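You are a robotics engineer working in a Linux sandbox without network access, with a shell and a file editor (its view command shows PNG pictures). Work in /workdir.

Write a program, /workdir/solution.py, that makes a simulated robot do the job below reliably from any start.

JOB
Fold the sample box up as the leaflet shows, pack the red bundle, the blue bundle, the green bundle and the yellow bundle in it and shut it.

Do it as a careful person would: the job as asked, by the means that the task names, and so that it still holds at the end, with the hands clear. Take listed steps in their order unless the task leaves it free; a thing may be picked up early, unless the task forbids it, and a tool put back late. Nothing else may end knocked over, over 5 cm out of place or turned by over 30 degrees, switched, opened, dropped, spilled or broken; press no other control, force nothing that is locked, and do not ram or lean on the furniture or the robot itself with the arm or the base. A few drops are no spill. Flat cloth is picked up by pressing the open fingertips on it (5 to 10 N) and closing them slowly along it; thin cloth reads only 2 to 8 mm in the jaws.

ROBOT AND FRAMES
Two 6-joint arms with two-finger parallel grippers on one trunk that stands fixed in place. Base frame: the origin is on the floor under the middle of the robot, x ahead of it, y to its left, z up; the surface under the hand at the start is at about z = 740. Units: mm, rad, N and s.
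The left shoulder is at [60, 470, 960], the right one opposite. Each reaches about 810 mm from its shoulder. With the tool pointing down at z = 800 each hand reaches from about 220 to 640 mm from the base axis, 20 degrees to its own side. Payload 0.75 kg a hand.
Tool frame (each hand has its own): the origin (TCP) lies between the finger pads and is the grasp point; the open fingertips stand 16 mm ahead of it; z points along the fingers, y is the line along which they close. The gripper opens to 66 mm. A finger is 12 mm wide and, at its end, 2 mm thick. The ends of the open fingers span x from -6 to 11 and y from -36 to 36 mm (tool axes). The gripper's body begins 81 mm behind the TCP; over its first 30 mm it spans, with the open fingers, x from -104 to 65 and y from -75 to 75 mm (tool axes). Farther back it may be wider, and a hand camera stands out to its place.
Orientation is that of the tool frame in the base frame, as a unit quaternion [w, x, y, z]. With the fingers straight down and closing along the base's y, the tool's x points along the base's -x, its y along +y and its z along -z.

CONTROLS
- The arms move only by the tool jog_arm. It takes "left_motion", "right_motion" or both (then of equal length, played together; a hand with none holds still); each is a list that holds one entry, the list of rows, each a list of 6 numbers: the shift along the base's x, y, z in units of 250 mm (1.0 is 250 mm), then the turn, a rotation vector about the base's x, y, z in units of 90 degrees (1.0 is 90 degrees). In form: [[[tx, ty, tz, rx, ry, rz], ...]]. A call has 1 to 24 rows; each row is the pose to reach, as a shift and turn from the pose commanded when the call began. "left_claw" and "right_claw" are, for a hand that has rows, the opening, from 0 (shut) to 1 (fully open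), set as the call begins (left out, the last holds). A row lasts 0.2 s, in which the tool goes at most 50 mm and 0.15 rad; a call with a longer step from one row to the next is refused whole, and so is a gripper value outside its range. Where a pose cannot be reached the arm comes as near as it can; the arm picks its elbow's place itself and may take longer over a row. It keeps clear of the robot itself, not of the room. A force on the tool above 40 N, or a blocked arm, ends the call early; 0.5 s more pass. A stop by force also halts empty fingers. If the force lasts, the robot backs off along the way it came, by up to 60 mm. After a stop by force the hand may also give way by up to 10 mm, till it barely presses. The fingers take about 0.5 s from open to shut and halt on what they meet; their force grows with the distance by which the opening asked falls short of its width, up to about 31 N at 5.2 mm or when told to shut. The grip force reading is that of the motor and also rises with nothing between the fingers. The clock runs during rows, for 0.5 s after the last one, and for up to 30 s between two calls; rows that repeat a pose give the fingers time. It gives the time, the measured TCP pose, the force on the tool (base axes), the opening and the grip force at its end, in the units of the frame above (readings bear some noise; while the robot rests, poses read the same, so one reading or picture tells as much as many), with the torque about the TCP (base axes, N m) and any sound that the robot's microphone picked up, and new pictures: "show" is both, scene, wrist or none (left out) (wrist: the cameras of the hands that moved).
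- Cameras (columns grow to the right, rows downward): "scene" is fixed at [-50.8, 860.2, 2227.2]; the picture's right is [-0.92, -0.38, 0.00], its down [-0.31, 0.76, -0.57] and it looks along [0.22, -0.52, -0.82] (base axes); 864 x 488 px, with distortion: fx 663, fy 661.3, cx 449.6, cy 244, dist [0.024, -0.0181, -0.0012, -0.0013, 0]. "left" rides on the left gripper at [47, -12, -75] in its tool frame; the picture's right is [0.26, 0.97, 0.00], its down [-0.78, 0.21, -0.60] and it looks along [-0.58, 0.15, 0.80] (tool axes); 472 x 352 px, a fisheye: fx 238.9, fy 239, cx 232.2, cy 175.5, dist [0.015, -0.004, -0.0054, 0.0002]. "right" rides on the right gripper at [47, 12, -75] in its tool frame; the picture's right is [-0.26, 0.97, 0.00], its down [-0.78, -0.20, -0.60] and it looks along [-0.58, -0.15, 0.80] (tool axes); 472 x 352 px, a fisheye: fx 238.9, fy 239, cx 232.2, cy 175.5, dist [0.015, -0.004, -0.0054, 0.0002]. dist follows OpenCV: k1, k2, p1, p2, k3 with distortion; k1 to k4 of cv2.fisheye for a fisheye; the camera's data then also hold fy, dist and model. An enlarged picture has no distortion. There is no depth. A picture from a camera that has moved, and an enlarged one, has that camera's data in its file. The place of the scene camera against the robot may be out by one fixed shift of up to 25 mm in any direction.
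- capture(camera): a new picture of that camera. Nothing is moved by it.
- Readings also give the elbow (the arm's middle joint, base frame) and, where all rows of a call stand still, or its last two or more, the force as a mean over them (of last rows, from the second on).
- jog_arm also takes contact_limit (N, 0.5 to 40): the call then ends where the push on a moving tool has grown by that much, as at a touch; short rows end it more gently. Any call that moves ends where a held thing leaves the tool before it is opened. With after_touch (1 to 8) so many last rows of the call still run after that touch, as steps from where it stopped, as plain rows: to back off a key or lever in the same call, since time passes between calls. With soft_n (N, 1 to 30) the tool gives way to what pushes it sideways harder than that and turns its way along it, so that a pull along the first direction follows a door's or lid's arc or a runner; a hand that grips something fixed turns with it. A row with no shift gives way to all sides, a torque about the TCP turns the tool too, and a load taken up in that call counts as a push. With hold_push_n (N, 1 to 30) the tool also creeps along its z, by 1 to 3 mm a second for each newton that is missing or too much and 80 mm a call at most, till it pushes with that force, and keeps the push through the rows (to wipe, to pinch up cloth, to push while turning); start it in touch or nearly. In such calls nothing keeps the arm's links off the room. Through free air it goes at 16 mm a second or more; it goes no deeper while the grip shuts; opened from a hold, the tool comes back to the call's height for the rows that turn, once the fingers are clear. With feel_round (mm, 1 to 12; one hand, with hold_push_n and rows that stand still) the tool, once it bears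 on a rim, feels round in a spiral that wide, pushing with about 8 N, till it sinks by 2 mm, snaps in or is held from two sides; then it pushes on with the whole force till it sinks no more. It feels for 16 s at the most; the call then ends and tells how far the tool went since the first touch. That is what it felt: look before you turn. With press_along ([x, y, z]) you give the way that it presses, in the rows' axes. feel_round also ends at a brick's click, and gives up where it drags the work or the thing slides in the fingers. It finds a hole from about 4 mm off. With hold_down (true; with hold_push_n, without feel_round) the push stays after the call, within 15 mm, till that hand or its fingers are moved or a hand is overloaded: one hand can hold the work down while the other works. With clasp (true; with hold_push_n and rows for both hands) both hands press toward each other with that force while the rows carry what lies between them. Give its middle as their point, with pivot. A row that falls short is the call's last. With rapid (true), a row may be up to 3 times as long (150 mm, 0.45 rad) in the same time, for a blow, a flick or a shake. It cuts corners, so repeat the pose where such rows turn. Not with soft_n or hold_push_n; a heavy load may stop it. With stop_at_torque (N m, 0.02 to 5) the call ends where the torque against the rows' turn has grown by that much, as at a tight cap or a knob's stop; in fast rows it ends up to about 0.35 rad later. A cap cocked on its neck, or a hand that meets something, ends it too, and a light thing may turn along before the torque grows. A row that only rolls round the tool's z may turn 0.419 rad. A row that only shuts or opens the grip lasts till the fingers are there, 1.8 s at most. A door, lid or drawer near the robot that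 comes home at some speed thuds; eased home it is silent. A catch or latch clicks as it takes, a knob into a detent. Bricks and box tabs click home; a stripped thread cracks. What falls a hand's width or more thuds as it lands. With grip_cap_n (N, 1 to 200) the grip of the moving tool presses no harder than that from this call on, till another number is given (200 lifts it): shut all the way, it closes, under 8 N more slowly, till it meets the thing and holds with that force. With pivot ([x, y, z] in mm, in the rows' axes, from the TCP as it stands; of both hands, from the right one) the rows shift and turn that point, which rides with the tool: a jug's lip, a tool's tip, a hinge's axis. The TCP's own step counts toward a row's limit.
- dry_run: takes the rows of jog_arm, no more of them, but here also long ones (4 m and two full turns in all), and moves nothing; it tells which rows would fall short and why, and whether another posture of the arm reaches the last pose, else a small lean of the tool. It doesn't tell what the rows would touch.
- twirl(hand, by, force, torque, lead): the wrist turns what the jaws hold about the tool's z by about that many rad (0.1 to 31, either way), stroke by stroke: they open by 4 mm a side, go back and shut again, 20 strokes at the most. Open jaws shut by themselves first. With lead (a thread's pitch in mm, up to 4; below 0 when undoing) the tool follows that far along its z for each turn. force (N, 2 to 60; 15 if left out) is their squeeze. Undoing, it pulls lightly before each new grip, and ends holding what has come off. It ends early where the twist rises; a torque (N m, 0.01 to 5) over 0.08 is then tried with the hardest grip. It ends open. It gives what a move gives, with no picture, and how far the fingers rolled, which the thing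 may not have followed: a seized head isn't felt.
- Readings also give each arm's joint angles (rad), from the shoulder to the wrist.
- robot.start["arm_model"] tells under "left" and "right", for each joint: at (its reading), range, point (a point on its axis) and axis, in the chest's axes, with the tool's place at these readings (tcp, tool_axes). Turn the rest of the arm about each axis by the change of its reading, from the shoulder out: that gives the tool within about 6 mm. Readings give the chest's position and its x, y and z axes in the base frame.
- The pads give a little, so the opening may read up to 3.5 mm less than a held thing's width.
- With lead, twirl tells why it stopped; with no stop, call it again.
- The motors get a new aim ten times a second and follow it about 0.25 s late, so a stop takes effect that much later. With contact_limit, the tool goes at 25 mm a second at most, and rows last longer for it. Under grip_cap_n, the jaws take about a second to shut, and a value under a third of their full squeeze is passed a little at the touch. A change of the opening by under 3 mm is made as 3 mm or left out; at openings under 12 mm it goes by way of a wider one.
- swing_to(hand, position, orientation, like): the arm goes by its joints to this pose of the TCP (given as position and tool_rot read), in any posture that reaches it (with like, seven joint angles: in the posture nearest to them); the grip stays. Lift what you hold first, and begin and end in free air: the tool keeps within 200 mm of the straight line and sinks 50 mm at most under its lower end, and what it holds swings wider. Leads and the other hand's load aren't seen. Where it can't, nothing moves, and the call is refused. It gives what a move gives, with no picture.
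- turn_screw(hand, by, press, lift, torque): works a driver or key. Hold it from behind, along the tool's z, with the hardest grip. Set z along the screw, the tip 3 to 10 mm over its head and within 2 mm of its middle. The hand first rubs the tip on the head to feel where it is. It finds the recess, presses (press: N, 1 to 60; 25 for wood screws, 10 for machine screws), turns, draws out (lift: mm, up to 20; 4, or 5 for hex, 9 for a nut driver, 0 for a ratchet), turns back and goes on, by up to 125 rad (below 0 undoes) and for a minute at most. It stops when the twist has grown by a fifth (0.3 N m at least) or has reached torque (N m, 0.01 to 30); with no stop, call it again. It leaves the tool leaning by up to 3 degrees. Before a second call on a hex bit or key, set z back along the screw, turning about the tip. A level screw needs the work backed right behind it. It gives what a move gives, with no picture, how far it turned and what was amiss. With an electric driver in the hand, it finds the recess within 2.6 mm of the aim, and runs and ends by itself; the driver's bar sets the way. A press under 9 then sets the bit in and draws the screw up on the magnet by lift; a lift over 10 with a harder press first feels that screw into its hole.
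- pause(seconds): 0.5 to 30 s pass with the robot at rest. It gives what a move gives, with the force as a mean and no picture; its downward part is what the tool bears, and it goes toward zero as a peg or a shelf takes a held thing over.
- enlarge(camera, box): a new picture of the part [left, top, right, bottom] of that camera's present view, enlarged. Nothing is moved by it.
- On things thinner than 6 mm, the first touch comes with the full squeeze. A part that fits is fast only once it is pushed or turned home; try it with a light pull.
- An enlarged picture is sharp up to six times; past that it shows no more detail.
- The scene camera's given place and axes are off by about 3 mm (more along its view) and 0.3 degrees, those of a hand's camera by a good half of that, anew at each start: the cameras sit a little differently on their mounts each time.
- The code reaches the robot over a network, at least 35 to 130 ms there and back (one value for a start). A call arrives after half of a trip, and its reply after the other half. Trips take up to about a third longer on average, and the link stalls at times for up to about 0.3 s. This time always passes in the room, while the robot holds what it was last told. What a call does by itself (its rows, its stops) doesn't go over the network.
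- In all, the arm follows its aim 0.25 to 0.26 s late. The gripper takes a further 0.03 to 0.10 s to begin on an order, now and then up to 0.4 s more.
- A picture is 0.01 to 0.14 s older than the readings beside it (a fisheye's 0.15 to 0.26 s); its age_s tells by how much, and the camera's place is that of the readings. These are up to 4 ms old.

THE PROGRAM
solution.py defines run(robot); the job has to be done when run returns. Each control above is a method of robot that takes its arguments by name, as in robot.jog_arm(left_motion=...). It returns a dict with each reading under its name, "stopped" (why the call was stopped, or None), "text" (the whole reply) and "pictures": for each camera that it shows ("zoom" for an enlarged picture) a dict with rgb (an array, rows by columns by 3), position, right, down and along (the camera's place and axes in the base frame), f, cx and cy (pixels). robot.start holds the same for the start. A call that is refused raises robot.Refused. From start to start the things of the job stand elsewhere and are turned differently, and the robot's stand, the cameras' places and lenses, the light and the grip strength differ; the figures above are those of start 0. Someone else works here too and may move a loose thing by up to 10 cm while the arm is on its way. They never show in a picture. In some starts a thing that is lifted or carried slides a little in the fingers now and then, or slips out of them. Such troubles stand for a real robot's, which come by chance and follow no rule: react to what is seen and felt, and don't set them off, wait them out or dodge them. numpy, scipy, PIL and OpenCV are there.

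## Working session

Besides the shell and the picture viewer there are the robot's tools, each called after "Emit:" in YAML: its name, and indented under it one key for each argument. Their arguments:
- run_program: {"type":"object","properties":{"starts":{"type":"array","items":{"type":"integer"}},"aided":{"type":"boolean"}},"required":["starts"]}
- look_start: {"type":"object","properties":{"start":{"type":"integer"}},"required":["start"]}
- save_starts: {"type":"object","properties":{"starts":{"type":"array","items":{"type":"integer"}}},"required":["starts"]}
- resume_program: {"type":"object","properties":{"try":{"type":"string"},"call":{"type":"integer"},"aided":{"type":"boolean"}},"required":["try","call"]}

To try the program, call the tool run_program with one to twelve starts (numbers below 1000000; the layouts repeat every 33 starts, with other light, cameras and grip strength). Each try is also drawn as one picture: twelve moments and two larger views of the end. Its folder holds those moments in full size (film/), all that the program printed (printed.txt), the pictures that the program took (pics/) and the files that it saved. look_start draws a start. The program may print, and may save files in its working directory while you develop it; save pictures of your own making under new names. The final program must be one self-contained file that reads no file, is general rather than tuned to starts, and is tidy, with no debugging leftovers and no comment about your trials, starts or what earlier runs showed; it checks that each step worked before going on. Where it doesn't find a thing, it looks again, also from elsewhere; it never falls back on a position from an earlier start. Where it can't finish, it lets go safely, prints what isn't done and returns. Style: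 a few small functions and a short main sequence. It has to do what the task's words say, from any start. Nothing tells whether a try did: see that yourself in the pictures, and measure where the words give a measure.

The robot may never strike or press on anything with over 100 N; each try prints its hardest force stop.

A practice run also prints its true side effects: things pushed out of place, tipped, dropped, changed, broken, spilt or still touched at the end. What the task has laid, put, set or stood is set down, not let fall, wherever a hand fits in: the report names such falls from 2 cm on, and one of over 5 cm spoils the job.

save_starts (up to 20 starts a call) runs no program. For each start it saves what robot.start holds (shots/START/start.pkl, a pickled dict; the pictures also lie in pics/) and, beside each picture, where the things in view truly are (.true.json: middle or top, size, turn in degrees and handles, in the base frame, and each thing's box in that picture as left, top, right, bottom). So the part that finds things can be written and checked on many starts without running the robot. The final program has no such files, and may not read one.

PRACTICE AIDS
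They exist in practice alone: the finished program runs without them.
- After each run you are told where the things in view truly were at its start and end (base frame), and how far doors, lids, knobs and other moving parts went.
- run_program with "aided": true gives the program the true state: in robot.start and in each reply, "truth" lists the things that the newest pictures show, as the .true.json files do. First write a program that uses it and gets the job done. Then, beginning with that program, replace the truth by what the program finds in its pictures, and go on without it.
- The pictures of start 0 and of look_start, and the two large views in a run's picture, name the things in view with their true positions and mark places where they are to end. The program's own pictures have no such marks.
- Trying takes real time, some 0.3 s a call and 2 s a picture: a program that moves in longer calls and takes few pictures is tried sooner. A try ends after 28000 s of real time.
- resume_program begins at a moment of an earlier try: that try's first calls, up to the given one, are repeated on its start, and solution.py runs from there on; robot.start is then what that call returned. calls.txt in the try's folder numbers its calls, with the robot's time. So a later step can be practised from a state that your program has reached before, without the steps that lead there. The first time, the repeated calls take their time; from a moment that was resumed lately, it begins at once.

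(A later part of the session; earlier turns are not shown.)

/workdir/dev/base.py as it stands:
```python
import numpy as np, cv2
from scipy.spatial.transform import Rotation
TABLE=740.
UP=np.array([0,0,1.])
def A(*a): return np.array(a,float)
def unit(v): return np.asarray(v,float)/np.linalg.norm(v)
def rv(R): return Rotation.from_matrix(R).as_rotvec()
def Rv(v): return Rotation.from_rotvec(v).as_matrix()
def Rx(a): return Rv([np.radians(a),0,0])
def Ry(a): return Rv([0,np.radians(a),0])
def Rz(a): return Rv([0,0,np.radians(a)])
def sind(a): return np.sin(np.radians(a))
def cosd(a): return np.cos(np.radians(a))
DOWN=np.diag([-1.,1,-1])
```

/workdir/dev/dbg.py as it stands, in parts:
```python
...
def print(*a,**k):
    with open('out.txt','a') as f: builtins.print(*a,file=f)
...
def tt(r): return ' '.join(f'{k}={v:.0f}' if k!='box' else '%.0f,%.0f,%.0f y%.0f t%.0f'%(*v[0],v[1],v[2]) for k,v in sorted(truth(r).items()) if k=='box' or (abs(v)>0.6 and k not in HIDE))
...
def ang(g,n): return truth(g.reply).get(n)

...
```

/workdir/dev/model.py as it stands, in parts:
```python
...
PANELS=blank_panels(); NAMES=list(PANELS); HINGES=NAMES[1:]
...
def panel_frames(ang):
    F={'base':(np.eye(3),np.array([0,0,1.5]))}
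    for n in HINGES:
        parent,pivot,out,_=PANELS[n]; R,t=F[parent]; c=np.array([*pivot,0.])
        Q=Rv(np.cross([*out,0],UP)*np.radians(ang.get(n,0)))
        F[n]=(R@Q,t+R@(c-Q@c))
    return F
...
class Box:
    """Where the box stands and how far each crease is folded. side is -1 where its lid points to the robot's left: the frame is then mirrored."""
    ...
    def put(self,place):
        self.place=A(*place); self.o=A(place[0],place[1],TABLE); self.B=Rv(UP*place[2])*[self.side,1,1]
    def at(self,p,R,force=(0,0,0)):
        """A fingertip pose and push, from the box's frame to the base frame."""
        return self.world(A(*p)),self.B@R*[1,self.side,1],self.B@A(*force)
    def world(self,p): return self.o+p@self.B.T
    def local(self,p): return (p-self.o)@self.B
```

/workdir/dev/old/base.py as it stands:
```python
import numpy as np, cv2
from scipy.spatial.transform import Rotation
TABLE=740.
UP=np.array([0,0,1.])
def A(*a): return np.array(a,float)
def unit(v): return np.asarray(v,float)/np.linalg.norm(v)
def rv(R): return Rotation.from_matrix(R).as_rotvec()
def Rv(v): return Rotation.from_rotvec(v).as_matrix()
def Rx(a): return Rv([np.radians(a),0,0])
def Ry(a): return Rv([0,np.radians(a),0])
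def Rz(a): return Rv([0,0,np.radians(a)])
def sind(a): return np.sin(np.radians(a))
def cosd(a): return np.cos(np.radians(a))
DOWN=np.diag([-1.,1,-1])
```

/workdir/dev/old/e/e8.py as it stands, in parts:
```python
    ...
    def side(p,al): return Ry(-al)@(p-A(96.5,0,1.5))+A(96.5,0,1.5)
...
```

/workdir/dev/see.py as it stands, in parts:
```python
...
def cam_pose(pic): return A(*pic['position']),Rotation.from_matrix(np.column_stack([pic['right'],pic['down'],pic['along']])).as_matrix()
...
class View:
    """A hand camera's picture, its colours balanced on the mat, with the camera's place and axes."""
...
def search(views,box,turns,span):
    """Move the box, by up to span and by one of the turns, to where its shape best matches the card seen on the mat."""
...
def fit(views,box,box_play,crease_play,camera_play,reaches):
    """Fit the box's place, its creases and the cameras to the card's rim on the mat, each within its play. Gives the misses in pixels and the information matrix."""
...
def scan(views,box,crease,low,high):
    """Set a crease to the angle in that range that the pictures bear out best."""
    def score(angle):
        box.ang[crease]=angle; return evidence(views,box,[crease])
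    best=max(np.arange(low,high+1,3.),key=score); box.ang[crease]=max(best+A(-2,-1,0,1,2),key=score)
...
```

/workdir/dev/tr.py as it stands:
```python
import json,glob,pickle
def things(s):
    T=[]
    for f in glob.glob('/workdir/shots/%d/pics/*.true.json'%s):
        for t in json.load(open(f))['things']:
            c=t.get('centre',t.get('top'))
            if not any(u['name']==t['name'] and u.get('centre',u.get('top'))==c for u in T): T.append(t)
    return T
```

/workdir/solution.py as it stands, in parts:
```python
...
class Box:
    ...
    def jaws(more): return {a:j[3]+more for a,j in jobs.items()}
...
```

```bash
cd /workdir/dev; python3 - <<'P'
exec(open('tr.py').read())
print([t for t in things(0) if t['name']=='bundle'][0])
P
cat > arm.py <<'P'
JOINTS=[0,1,3,4,5,6]
TIP=16.
STIFFNESS=A(60,200,175,60,60,15)
FRICTION=A(4,11.5,9,3,2.7,5)/1000
SAG=A(0,36,31,70,70,0)/1e6
class Failed(Exception):
    """A step that could not be carried through."""
class Arm:
    """One arm's kinematics. Its poses are those of a chosen point at the fingertips, corrected by the calibration."""
    def __init__(self,name,start):
        model=start['arm_model'][name]; chest=A(0,0,start['chest position'][2])
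        self.name=name; self.sign=1 if name=='left' else -1; self.q0=A(*model['at'])[JOINTS]; self.limits=A(*model['range'])[JOINTS]
        self.points=A(*model['point'])[JOINTS]+chest; self.axes=[unit(model['axis'][j]) for j in JOINTS]
        self.R0=Rotation.from_matrix(A(*model['tool_axes']).T).as_matrix(); self.p0=A(*model['tcp'])+chest+self.R0[:,2]*TIP
        self.offsets=np.zeros(12); self.slip=np.zeros(6); self.force=np.zeros(3); self.point=np.zeros(3)
        self.q=self.goal=self.sent=self.q0.copy(); self.cast=(0,0); self.shoulder=self.points[0][:2]
    def chain(self,q,point=(0,0,0)):
        """Position, axes and Jacobian of a point of the hand at these joint angles."""
        R,t,points,axes=np.eye(3),np.zeros(3),[],[]
        for axis,pivot,turn in zip(self.axes,self.points,q-self.q0):
            points.append(R@pivot+t); axes.append(R@axis); x,y,z=axis
            K=A([0,-z,y],[z,0,-x],[-y,x,0]); Q=np.eye(3)+np.sin(turn)*K+(1-np.cos(turn))*K@K
            t=t+R@(pivot-Q@pivot); R=R@Q
        p=R@(self.p0+self.R0@point)+t; axes=np.array(axes)
        return p,R@self.R0,np.vstack([np.cross(axes,p-np.array(points)).T,axes.T])
    def pose(self,q):
        """Where the chosen point truly is at these joint readings."""
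        p,R,_=self.chain(q+self.offsets[:6],self.point)
        return p+self.offsets[6:9],R
    def solve(self,p,R,q):
        """The joint readings near q for a true pose, and by how much they miss it."""
        weight=A(1,1,1,100,100,100); low,high=self.limits.T+[A(.1,.1,.25,.1,.1,.05),np.full(6,-.05)]
        for _ in range(60):
            here,axes,J=self.chain(q+self.offsets[:6],self.point); miss=np.r_[p-self.offsets[6:9]-here,rv(R@axes.T)]*weight
            if norm(miss)<0.05: break
            J=J*weight[:,None]; step=np.linalg.solve(J.T@J+np.eye(6)*10,J.T@miss)
            q=np.clip(q+step*min(1,0.3/np.abs(step).max()),low,high)
        return q,norm(miss)
    def command(self,q,force):
        """What the soft joints must be told to stand at q and push with that force."""
        self.slip=np.clip(self.slip+(q-self.goal)/0.002,-1,1); self.goal=q; self.force=force
        _,R,J=self.chain(q); lever=J[2]+np.cross(J[3:].T,-130*R[:,2])[:,2]
        return q+SAG*lever+FRICTION*self.slip+self.chain(q,self.point)[2][:3].T@force/1000/STIFFNESS
    def settle(self):
        """Take the arm's present posture as its goal."""
        self.goal=self.q; self.slip=np.zeros(6); self.sent=self.command(self.q,np.zeros(3))
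    def tcp(self,q):
        """The TCP as the robot itself reckons it."""
        p,R,_=self.chain(q); return p-R[:,2]*TIP,R
    def camera(self,picture,q):
        """The true place and axes of the hand's camera for a picture taken at q."""
        p,R,_=self.chain(q,self.point); true_p,true_R=self.pose(q); error=true_R@R.T
        axes=Rotation.from_matrix(np.column_stack([picture['right'],picture['down'],picture['along']])).as_matrix()
        return true_p+error@(A(*picture['position'])-p)+true_R@self.offsets[9:],error@axes
class Rig:
    """Both arms, moved through poses in the base frame."""
    def __init__(self,robot):
        self.robot=robot; self.arms=[Arm(name,robot.start) for name in('left','right')]; self.clicks=0; self.read(robot.start)
    def read(self,reply):
        self.reply=reply
        for arm in self.arms: arm.q=A(*reply[arm.name+'_joint angles'])[JOINTS]; arm.width=reply[arm.name+'_gripper_width']
    def call(self,name,**args):
        try: reply=getattr(self.robot,name)(**args)
        except self.robot.Refused as why: raise Failed(str(why)) from why
        self.clicks+=sum(line.count('click') for line in reply['text'].splitlines() if line.startswith('heard'))
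        if 'left_joint angles' in reply: self.read(reply)
        return reply
    def pause(self,seconds): self.call('pause',seconds=seconds)
    def swing(self,arm,p,R):
        """Bring an arm through free air to a pose."""
        arm.goal=arm.q; arm.sent=arm.command(arm.solve(p,R,arm.q)[0],np.zeros(3)); p,R=arm.tcp(arm.sent)
        x,y,z,w=Rotation.from_matrix(R).as_quat()
        self.call('swing_to',hand=arm.name,position=p.tolist(),orientation=[w,x,y,z],like=np.insert(arm.sent,2,0).tolist())
    def move(self,paths,step=30.,hold=0,jaws=None,**options):
        """Lead each arm, step mm a row, through its list of (point, axes[, push]), then stand for hold rows."""
        plan={arm:[] for arm in paths}; last={arm:(*arm.pose(arm.goal),arm.force) for arm in paths}; q={arm:arm.goal for arm in paths}
        for i in range(max(map(len,paths.values()))):
            ends={arm:(*path[min(i,len(path)-1)],np.zeros(3))[:3] for arm,path in paths.items()}
            legs={arm:(p-last[arm][0],rv(R@last[arm][1].T),push-last[arm][2]) for arm,(p,R,push) in ends.items()}
            rows=1+int(max(max(norm(shift)/step,norm(turn)/0.09,norm(more)/5) for shift,turn,more in legs.values()))
            for arm,(shift,turn,more) in legs.items():
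                p,R,push=last[arm]
                for u in np.arange(1,rows+1)/rows:
                    q[arm],miss=arm.solve(p+shift*u,Rv(turn*u)@R,q[arm]); plan[arm].append((q[arm],push+more*u))
                    if miss>6: raise Failed(f'the {arm.name} arm cannot reach {ends[arm][0].round()}')
            last=ends
        commands={arm:[arm.command(*row) for row in rows+rows[-1:]*hold] for arm,rows in plan.items()}
        self.play(commands,jaws or {},**options)
    def play(self,commands,jaws,**options):
        """Send joint commands as rows of jog_arm, none longer than a row may be."""
        rows={arm:[arm.sent] for arm in commands}
        for row in zip(*commands.values()):
            legs=[(*arm.tcp(rows[arm][-1]),*arm.tcp(q)) for arm,q in zip(commands,row)]
            parts=1+int(max(max(norm(p1-p0)/47,norm(rv(R1@R0.T))/0.14) for p0,R0,p1,R1 in legs))
            for arm,q in zip(commands,row): rows[arm]+=list(np.linspace(rows[arm][-1],q,parts+1)[1:])
        count=max(map(len,rows.values())); show=options.pop('show','none')
        for first in range(1,count,24):
            args=dict(options,show=show if first+24>=count else 'none')
            for arm in commands:
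                p0,R0=arm.tcp(arm.sent); part=rows[arm][first:first+24]; arm.sent=part[-1]
                args[arm.name+'_motion']=[[[*((p-p0)/250).tolist(),*(rv(R@R0.T)/(np.pi/2)).tolist()] for p,R in map(arm.tcp,part)]]
                if arm in jaws: args[arm.name+'_claw']=float(np.clip(jaws[arm]/66,0,1))
            reply=self.call('jog_arm',**args)
            trouble=reply['stopped'] or [text for name,text in reply.items() if 'out of reach' in name]
            if trouble:
                for arm in commands: arm.settle()
                raise Failed(str(trouble))
    def views(self,paths,**options):
        """Move with the jaws as they are and give a view from each hand that moved."""
        self.move(paths,hold=2,show='wrist',**options)
        return [View(self.reply['pictures'][arm.name],arm) for arm in paths]
P
sed -i 's/^def unit(v).*/norm=np.linalg.norm\ndef unit(v): return np.asarray(v,float)\/norm(v)/' base.py
python3 - <<'P'
s=open('/workdir/dev/see.py').read()
import re
s=re.sub(r"def cam_pose.*\n","",s)
open('/workdir/dev/see.py','w').write(s)
P
cat > job.py <<'P'
SIGHTS=[(400,130,180,90,0,0),(330,130,100,60,10,-15),(480,130,90,100,20,10),(420,150,80,80,-15,0),(330,140,90,20,0,10),(460,170,110,130,10,-10),(380,120,60,90,25,0)]
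CALIBRATION_PLAY=A(.012,.012,.015,.025,.025,.06,3,3,3,1.5,1.5,1.5)
def sighting(picture,arm,guess,turns,span):
    """Where a camera stands against the flat blank: the count of rim points that bear it out, the view, the blank and the weights of that pose."""
    view,blank=View(picture,arm),Box(guess); search([view],blank,turns,span)
    miss,info=fit([view],blank,.01,{},20,(30,20,14,10,7,5,3,3)); spread=np.linalg.inv(info)[17:,17:]+np.diag(np.repeat([.4,.002],3)**2)
    return (miss<1).sum(),view,blank,np.linalg.cholesky(np.linalg.inv(spread)).T
def reconcile(arms,sightings,place):
    """Set the arms' offsets so that all sightings agree. Gives the blank's place and the worst disagreement."""
    def misses(x):
        box,rows=Box(x[24:]),[]
        for arm,offsets in zip(arms,x[:24].reshape(2,12)): arm.offsets=offsets; rows.append(offsets/CALIBRATION_PLAY)
        for _,view,blank,weights in sightings:
            eye,axes=view.arm.camera(view.pic,view.q); rows.append(weights@np.r_[blank.world(box.local(eye))-view.eye,rv(blank.B@box.B.T@axes@view.axes.T)])
        return np.concatenate(rows)
    x=np.r_[arms[0].offsets,arms[1].offsets,place]
    for _ in range(3):
        miss=misses(x); J=A(*[(misses(x+step)-miss)/1e-4 for step in np.eye(27)*1e-4]).T; x=x-np.linalg.lstsq(J,miss,rcond=None)[0]
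    return x[24:],norm(misses(x)[24:].reshape(-1,6),axis=1).max()
def calibrate(rig):
    """Find the flat blank, and from views of it learn where the hands truly are."""
    for arm in rig.arms: rig.swing(arm,A(350,arm.sign*200,TABLE+260),DOWN)
    for _ in range(3):
        sightings,place,middle=[],None,0
        for x,y,z,turn,tilt,nod in SIGHTS:
            poses={arm:[(A(x,middle+arm.sign*y,TABLE+z),Rx(-arm.sign*tilt)@Ry(nod)@Rz(-arm.sign*turn)@DOWN)] for arm in rig.arms}
            views=rig.views(poses,jaws=dict.fromkeys(poses,66))
            if place is None:
                place=max([sighting(v.pic,v.arm,(400,0,yaw),range(-90,90,6),250) for v in views for yaw in(0,np.pi)],key=lambda s:s[0])[2].place
                middle=np.clip(Box(place).world(A(0,80,0))[1],-40,40)
            sightings+=[s for s in(sighting(v.pic,v.arm,place,range(-8,9,4),60) for v in views) if s[0]>60]
            if not sightings: break
            place,worst=reconcile(rig.arms,sightings,place)
        print('cal',len(sightings),[s[0] for s in sightings],round(worst,1),place[:2],np.degrees(place[2]).round(1),[np.r_[a.offsets[:6]*1000,a.offsets[6:]].round() for a in rig.arms])#dev
        if len(sightings)>=10 and worst<25: return Box(place,-1 if np.cos(place[2])>0 else 1)
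    raise Failed('the flat blank was not found')
class Job(Rig):
    """The rig with the box. front is the arm at the front wall's end, back the one at the lid's end; their poses are given in the box's frame."""
    def begin(self):
        self.box=calibrate(self); self.front,self.back=self.arms[::self.box.side]; self.front.end,self.back.end=1,-1
    def go(self,paths,**options):
        self.move({arm:[self.box.at(*pose) for pose in path] for arm,path in paths.items()},**options)
    def aim(self,arm):
        """The point that an arm was last sent to."""
        return self.box.local(arm.pose(arm.goal)[0])
    def finger(self,arm,R,toward=(0,0,0),width=0):
        """From now on steer the lower tip corner of the finger on that side."""
        arm.point=A(2.5-4.5*np.clip(R[2,0]*10,-1,1),self.box.side*np.sign(R[:,1]@toward)*width/2,0)
    def approach(self,goals,jaws,height=100):
        """Bring each hand over its (point, axes), with that opening."""
        self.go({arm:[(A(*p[:2],height),R)] for arm,(p,R) in goals.items()},jaws=jaws,grip_cap_n=200)
    def press(self,arm,point,R,force=16):
        """Set the fingertips down on a point and keep pressing there."""
        self.go({arm:[(A(*point)+12*UP,R)]},step=25); self.go({arm:[(point,R),(point,R,-force*UP)]},step=10)
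    def rise(self,arms,height=100):
        """Stop pushing and go straight up."""
        poses={arm:arm.pose(arm.goal) for arm in arms}
        self.move({arm:[(p,R),(A(*p[:2],max(p[2],TABLE+height)),R)] for arm,(p,R) in poses.items()},step=20)
    def look(self,focus=60,**ranges):
        """Look at the box, most closely at that y, to find its place and its creases; the named ones may lie anywhere in their ranges."""
        box=self.box; height=max(130,box.height()+70); x,y=np.clip(box.world(A(0,focus,0))[:2],(330,-110),(430,110))
        for arm in self.arms: arm.point=np.zeros(3)
        self.rise(self.arms,height-35)
        views=self.views({arm:[(A(x,y+arm.sign*150,TABLE+height),Rx(-arm.sign*15)@Rz(-arm.sign*90)@DOWN)] for arm in self.arms},jaws=dict.fromkeys(self.arms,66),grip_cap_n=200)
        track(views,box,ranges)
def track(views,box,ranges):
    """Bring the box's place and creases up to date with the views."""
    start=box.place; fits=[]
    for wide in(False,True):
        box.put(start)
        if wide: search(views,box,range(-30,31,5),130)
        miss,_=fit(views,box,20,{},.01,(20,14,10,7,5)); fits.append(((miss<1.5).sum(),box.place))
    box.put(max(fits,key=lambda f:f[0])[1])
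    for crease,(low,high) in ranges.items(): scan(views,box,crease,low,high)
    fit(views,box,10,{n:5 if n in ranges else 1.5 for n in HINGES},1,(5,4,3,3))
P
cat >> model.py <<'P'
    def height(self):
        """How far its highest point stands over the table."""
        return max((A(*PANELS[n][3])@R[2,:2]+t[2]).max() for n,(R,t) in panel_frames(self.ang).items())
P
cat > ops.py <<'P'
UPRIGHT=A([0,-1,0],[-1,0,0],[0,0,-1]).T
DEPTH={'LS':49.3,'RS':49.3,'LW':41,'RW':41,'IW':46.8,'FL':40.7}
def hand(arm,lean=0,turn=0):
    """The axes of a hand that leans back toward its own end of the box. It closes along x, or along y when turned by 90."""
    return Rx(arm.end*lean)@Rz(arm.end*turn+90-90*arm.end)@UPRIGHT
def outward(panel): return A(*PANELS[panel][2],0)
def panel_axes(angles,panel,along):
    """A point of a panel's crease, the way from it to the panel's edge, and the panel's inner normal."""
    x,y=PANELS[panel][1]; R,t=panel_frames(angles)[panel]
    return R@(A(along,y,0) if outward(panel)[1] else A(x,along,0))+t,R@outward(panel),R[:,2]
def drag(job,goal,force=6):
    """Slide the box over the mat under two shut fingertips."""
    start=job.box.place; stages=[Box(start+u*place_gap(goal,start),job.box.side) for u in np.linspace(0,1,4)]
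    def cost(spot): return max(max(300-x,x-490,0) for x in(b.world(spot)[0] for b in stages))+0.1*norm(spot[:2]-[0,230*(spot[1]>150)])
    spots={arm:min([A(x,y,3) for x in(0,-35,35,-70,70) for y in rows],key=cost) for arm,rows in((job.front,(-15,)),(job.back,(230,200,165)))}
    for arm in spots: job.finger(arm,hand(arm,22))
    job.approach({arm:(p,hand(arm,22)) for arm,p in spots.items()},dict.fromkeys(spots,0))
    job.go({arm:[(p+10*UP,hand(arm,22))] for arm,p in spots.items()})
    job.go({arm:[(p,hand(arm,22)),(p,hand(arm,22),-force*UP)] for arm,p in spots.items()},step=10)
    way={arm:stages[-1].world(p)-stages[0].world(p) for arm,p in spots.items()}
    job.move({arm:[(*b.at(p,hand(arm,22))[:2],force*(0.6*way[arm]/max(norm(way[arm]),2)-UP)) for b in stages] for arm,p in spots.items()},step=12)
    job.box.put(stages[-1].place); job.go({arm:[(p,hand(arm,22),-force*UP)] for arm,p in spots.items()})
def place_gap(goal,place):
    return A(goal[0]-place[0],goal[1]-place[1],(goal[2]-place[2]+np.pi)%(2*np.pi)-np.pi)
def crimp(job,tasks,roll=42):
    """Start flat panels: pinch from the crease's inner side to the panel's edge and roll the hand inward. tasks: arm -> (panel, along, turn)."""
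    out={arm:outward(panel) for arm,(panel,_,_) in tasks.items()}; axes={arm:hand(arm,0,turn) for arm,(_,_,turn) in tasks.items()}
    depth={arm:DEPTH[panel] for arm,(panel,_,_) in tasks.items()}; push=dict.fromkeys(tasks,13.)
    spot={arm:panel_axes({},panel,along)[0]-11*out[arm] for arm,(panel,along,_) in tasks.items()}
    def go(*steps,**options):
        job.go({arm:[(A(*spot[arm][:2],z),Rv(np.cross(out[arm],UP)*(np.radians(tilt)-3.5/(depth[arm]+14)))@axes[arm],-load*push[arm]*UP-pull*out[arm]) for z,tilt,load,pull in steps] for arm in tasks},**options)
    def pivot(width):
        for arm in tasks: job.finger(arm,axes[arm],-out[arm],width(arm)); spot[arm]=job.aim(arm)
    for arm in tasks: job.finger(arm,axes[arm],-out[arm],depth[arm]+16.7)
    go((70,0,0,0),jaws={arm:depth[arm]+16.7 for arm in tasks},grip_cap_n=200)
    go((20,0,0,0),(8,0,0,0),(2.5,0,0,0),(2.5,0,1,0),step=15)
    pivot(lambda arm:depth[arm]+9); go((2.5,0,1,0),jaws={arm:depth[arm]-14 for arm in tasks},grip_cap_n=13,hold=4)
    for tilts in((1,1),(2,3),(5,8),(12,16,20),(24,28),(roll,)):
        for arm in tasks: push[arm]=np.clip(push[arm]+0.6*(24.5-job.reply[arm.name+'_contact_force'][2]),12,28)
        if tilts[0]>20: pivot(lambda arm:arm.width+3)
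        go(*[(2.5,tilt,1,min(tilt,3)) for tilt in tilts])
    job.pause(3); go((2.5,roll/2,.6,0))
    go((4,roll/2,0,0),(14,roll/2,0,0),jaws={arm:arm.width+12 for arm in tasks}); go((70,0,0,0),step=15)
def edge_contact(angles,panel,along,below=13):
    """Where a fingertip stands that pushes a panel by its edge, and the push that gives unit torque."""
    crease,way,normal=panel_axes(angles,panel,along); depth=DEPTH[panel]
    if normal[2]<0.11: return crease+(depth-below)*way-1.5*normal,normal/(depth-below)
    edge=crease+depth*way-1.5*normal; out=unit(way*[1,1,0]); below=min(below,edge[2]-4); push=unit(UP*min(0.3,normal[2])-out)
    return edge-below*(UP+0.114*out),push/(depth*max(push@normal,0.6))
def fold(job,arm,panel,along,R,holder,spot,top,torque=200):
    """Push a started panel round its crease to the angle top, hold it there so that it takes a set, and let it spring back."""
    def contact(angle): return edge_contact({**job.box.ang,panel:angle},panel,along)
    now=start=job.box.ang[panel]; angles=np.arange(start-4,top+25); places=A(*[contact(angle)[0] for angle in angles]); effort=torque
    job.finger(arm,R,outward(panel),40); job.finger(holder,hand(holder,35)); first=contact(start)[0]+8*outward(panel)
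    job.approach({arm:(first,R),holder:(spot,hand(holder,35))},{arm:40,holder:50}); job.press(holder,(*spot,3),hand(holder,35))
    job.go({arm:[(first,R)]},step=15)
    for i in range(22):
        aim=min(now+16,top); point,push=contact(aim)
        job.go({arm:[(point,R,push*effort*min(1,(aim-start)/(0.7*start+10)))]},step=8)
        here=job.box.local(arm.pose(arm.q)[0]); now=max(start,angles[norm(places-here,axis=1).argmin()])
        if now>top-2.5 or effort>=2.2*torque: break
        if i: effort=np.clip(effort+0.25*((point-here)@unit(push))/norm(push),0.4*torque,(2.2 if aim==top else 1.3)*torque)
    job.pause(4); print('   fold',panel,start.round(),now.round(),round(effort),i,tt(job.reply,[panel]))#dev
    job.go({arm:[(contact(angle)[0],R,contact(angle)[1]*effort*load) for angle,load in zip(np.linspace(now,now*0.45,8),np.linspace(1,-1,8).clip(0))]},step=12)
    job.rise([arm]); job.box.ang[panel]=0.65*(now-14.5)
def fold_ear(job,arm,ear,holder,top=148,torque=80):
    """Bring an ear round from outside with one finger, overbend it with the other, then stand its side wall up again."""
    x,y=np.sign(PANELS[ear][1]); start=job.box.ang[ear]; R=hand(arm,35); spot=(-25*x,-15*y,3); holding=hand(holder,30)
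    def contact(angle,effort=0,gap=0):
        crease,way,normal=panel_axes({**job.box.ang,ear:angle},ear,x*110); p=crease+42*way-(1.5+4.5*abs(normal[1])+gap)*normal
        return A(*p[:2],max(p[2],15)),R,normal*effort/42
    def use(side): job.finger(arm,R,(side,0,0),62); arm.point[0]=2.5
    def go(*poses,step): job.go({arm:list(poses)},step=step)
    use(x); job.finger(holder,holding); job.approach({arm:contact(start,0,9)[:2],holder:(spot,holding)},{arm:62,holder:50})
    job.press(holder,spot,holding); go(contact(start,0,9),step=15)
    go(*[contact(angle,torque) for angle in np.linspace(start,92,10)],step=6); job.pause(1.5)
    clear=A(contact(35,0,5)[0][0],156*y,contact(35,0,5)[0][2]); go(contact(75),contact(55),contact(35,0,5),(clear,R),step=12)
    use(-x); go((A(64*x,*clear[1:]),R),contact(50,0,6),contact(65,torque*.3),contact(80,torque*.5),contact(95,torque*.6),step=10)
    go(*[contact(angle,torque*.7) for angle in np.linspace(105,top,5)],step=6); job.pause(3)
    go(*[contact(angle) for angle in np.linspace(top-10,75,5)],step=10); job.rise([arm],62); use(x)
    upright=(A(95.5*x,45*y,36),R,(-2*x,0,0)); go((A(112*x,45*y,62),R),(A(108*x,45*y,36),R),upright,upright,step=12)
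    go((A(110*x,45*y,36),R),step=8); job.rise([arm]); job.box.ang[ear]=86
def lift_front(job):
    """Raise the front wall by the inner wall's edge."""
    arm,holder=job.front,job.back; R=hand(arm,0,90)
    def contact(bend,effort=0):
        point,push=edge_contact({'FW':np.interp(bend,(17,45,135),(0,5,86)),'WT':np.interp(bend,(17,45),(0,9)),'IW':np.interp(bend,(17,45),(17,31))},'IW',-25)
        return point,R,push*effort
    job.finger(arm,R,(0,-1,0),56); job.finger(holder,hand(holder,35)); first=contact(17)[0]
    job.approach({arm:(first,R),holder:((45,35),hand(holder,35))},{arm:56,holder:30}); job.press(holder,(45,35,3),hand(holder,35))
    job.go({arm:[(first-[0,8,0],R)]},step=15); job.go({arm:[(first,R,(0,4,0))]},step=5)
    job.go({arm:[contact(bend,np.interp(bend,(17,130),(130,100))) for bend in np.linspace(17,135,16)]},step=8); job.pause(3)
    job.go({arm:[contact(bend) for bend in range(125,60,-12)]},step=12); job.rise([arm],110); job.box.ang.update(FW=46,WT=1,IW=19)
def roll_front(job):
    """Roll the wall top and the inner wall over the ears and pinch the double wall shut."""
    arm,holder=job.front,job.back; R=hand(arm,0,90); start=[job.box.ang[n] for n in('FW','WT','IW')]
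    def contact(front,top,inner,depth,effort=0,tilt=0,down=0):
        crease,way,normal=panel_axes({'FW':front,'WT':top,'IW':inner},'IW',-25)
        return crease+depth*way-2.5*normal,Rx(tilt)@R,normal*effort/(depth+6)-down*UP
    job.finger(arm,R,(0,1,0),62); job.finger(holder,hand(holder,35)); first,tilted,_=contact(*start,18,0,30)
    job.approach({arm:(first-[0,45,0],tilted),holder:((45,35),hand(holder,35))},{arm:62,holder:30},120); job.press(holder,(45,35,3),hand(holder,35))
    job.go({arm:[(first-[0,30,0],tilted)]},step=15)
    for part in([(*start,18,0,30),(70,8,26,18,60,30),(86,10,30,18,90,25)],[(88,25,38,17,180,20),(88,40,44,16,200,15)],[(88,55,46,15,220,8),(88,70,46,15,220)],[(89,85,46,15,220)],[(89,85,46,28,200),(89,85,50,39,200)]):
        job.go({arm:[contact(*c) for c in part]},step=6,hold=3)
    for inner,width in((52,50),(55,38),(60,28),(70,20),(80,14),(90,0)):
        job.finger(arm,R,(0,1,0),max(width,9)); job.go({arm:[contact(90,88,inner,37,200*(width>30),0,4)]},jaws={arm:width},step=8,hold=2)
    job.finger(arm,R)
    for y,z,width,down,hold in((-82,15,24,0,3),(-82,8,24,10,3),(-86,8,0,3,6)):
        job.go({arm:[((-25,y,z),R,-down*UP)]},jaws={arm:width},step=8,hold=hold); print('   pinch',arm.width,tt(job.reply,['FW','WT','IW']))#dev
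    shut=arm.width<12; job.go({arm:[((-25,-87,10),R)]},jaws={arm:25},hold=3); job.rise([arm],110)
    job.box.ang.update(dict(FW=90,WT=85,IW=95) if shut else dict(FW=50,WT=55,IW=42))
def lock_front(job):
    """Press the wall top down so that the tabs click into their slots."""
    arm=job.front; job.finger(arm,hand(arm)); job.approach({arm:((0,-87),hand(arm))},{arm:60})
    job.go({arm:[((0,-87,60),hand(arm))]},step=15)
    for force in(5,12,17,0): job.go({arm:[((0,-87,52),hand(arm),-force*UP)]},step=8,hold=3)
    job.box.ang.update(FW=90,WT=90,IW=90)
def lift_lid(job):
    """Take the lid by a wing and stand the back wall up."""
    arm,holder=job.back,job.front
    def grip(angle,pull=0,above=0):
        crease,way,_=panel_axes({'BW':min(angle,88),'LD':min(angle/3,10)+max(angle-88,0),'RW':90},'RW',232)
        return crease+(17+above)*way,hand(arm,30-0.62*angle),pull*way
    arm.point=A(2.5,0,0); job.finger(holder,hand(holder,35))
    job.approach({arm:grip(0)[:2],holder:((-10,-10),hand(holder,35))},{arm:30,holder:50}); job.press(holder,(-10,-10,3),hand(holder,35))
    job.go({arm:[grip(0)]},step=15); job.go({arm:[grip(0)]},jaws={arm:0},hold=3)
    job.go({arm:[grip(angle,1.5) for angle in range(5,91,5)]},step=15); job.pause(3)
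    job.go({arm:[grip(angle) for angle in range(80,45,-10)]},step=15); job.go({arm:[grip(50)]},jaws={arm:30},hold=2)
    job.go({arm:[grip(50,0,45)]},step=15); job.box.ang.update(BW=35,LD=3)
def shut_lid(job):
    """Swing the lid over from behind, tuck its flap in against a finger behind the box, and press it down."""
    arm,holder=job.back,job.front
    def swing(angle,force=0,depth=None):
        wall=min(angle-3,89); crease,way,normal=panel_axes({'BW':wall,'LD':angle-wall},'LD',15); lean=np.interp(angle,(60,150),(55,40))
        depth=depth or np.interp(angle,(120,160),(155,125)); gap=1.5+max(0,(173-depth)*np.tan(np.radians(109-lean-angle)))*(angle<80)
        return crease+depth*way-gap*normal,hand(arm,lean),force*normal*(angle>50)
    def tuck(y,z,force=0,down=0): return (0,y,z),hand(holder,48,90),(0,force,-down)
    def behind(y=91.5,z=42): return (0,y,z),hand(arm,50)
    holding=hand(holder,35); job.finger(holder,holding); arm.point=A(-2,0,0); first=swing(18,0,200)
    job.go({arm:[(A(15,first[0][1],job.box.height()+50),first[1])],holder:[((-35,-88,110),holding)]},jaws={arm:50,holder:40},grip_cap_n=200)
    job.press(holder,(-35,-88,52),holding,10); job.go({arm:[first,swing(18)]},step=20)
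    job.go({arm:[swing(angle,1.5) for angle in range(25,131,7)]},step=18)
    job.go({holder:[(p,holding) for p in((-35,-88,54),(-35,-100,62),(-20,-150,100))]},step=20)
    job.finger(holder,tuck(0,0)[1],-UP,30); holder.point[0]=2.5; job.go({holder:[tuck(-140,115)]},jaws={holder:30})
    job.go({arm:[swing(angle,1.5) for angle in range(135,161,5)]},step=15); job.go({holder:[tuck(-100,108),tuck(-86,96)]},step=12)
    print('   caged',tt(job.reply,['BW','LD','FL','LW','RW']))#dev
    job.go({arm:[swing(145,0,125),behind(60,130),behind(115,80),behind(110)]},step=25); job.go({arm:[behind()]},step=8)
    for stage in((-85,88,1.5),(-83,80,2),(-80,75,2.5),(-78,71,3),(-78,65,3,1),(-78,58,3,1)): job.go({holder:[tuck(*stage)],arm:[behind()]},step=6,hold=1)
    print('   tucked',tt(job.reply,['BW','LD','FL','LW','RW']))#dev
    job.go({holder:[tuck(-95,62),tuck(-110,85),tuck(-100,110),tuck(-62,110)]},step=20)
    job.go({holder:[tuck(-62,70),tuck(-62,55,0,2),tuck(-62,54,0,6)]},step=10,hold=15)
    job.go({holder:[tuck(-62,55),tuck(-62,130)],arm:[behind(110),behind(130,130)]},step=10); job.box.ang.update(BW=89,LD=91,FL=85)
P
```

```text
{'name': 'bundle', 'centre': [324.0, 312.0, 752.0], 'size': [73.0, 45.0, 25.0], 'yaw': -68.0, 'tilt': 0, 'foot_top_z': [740.0, 765.0], 'box': [388, 354, 409, 384]}
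```

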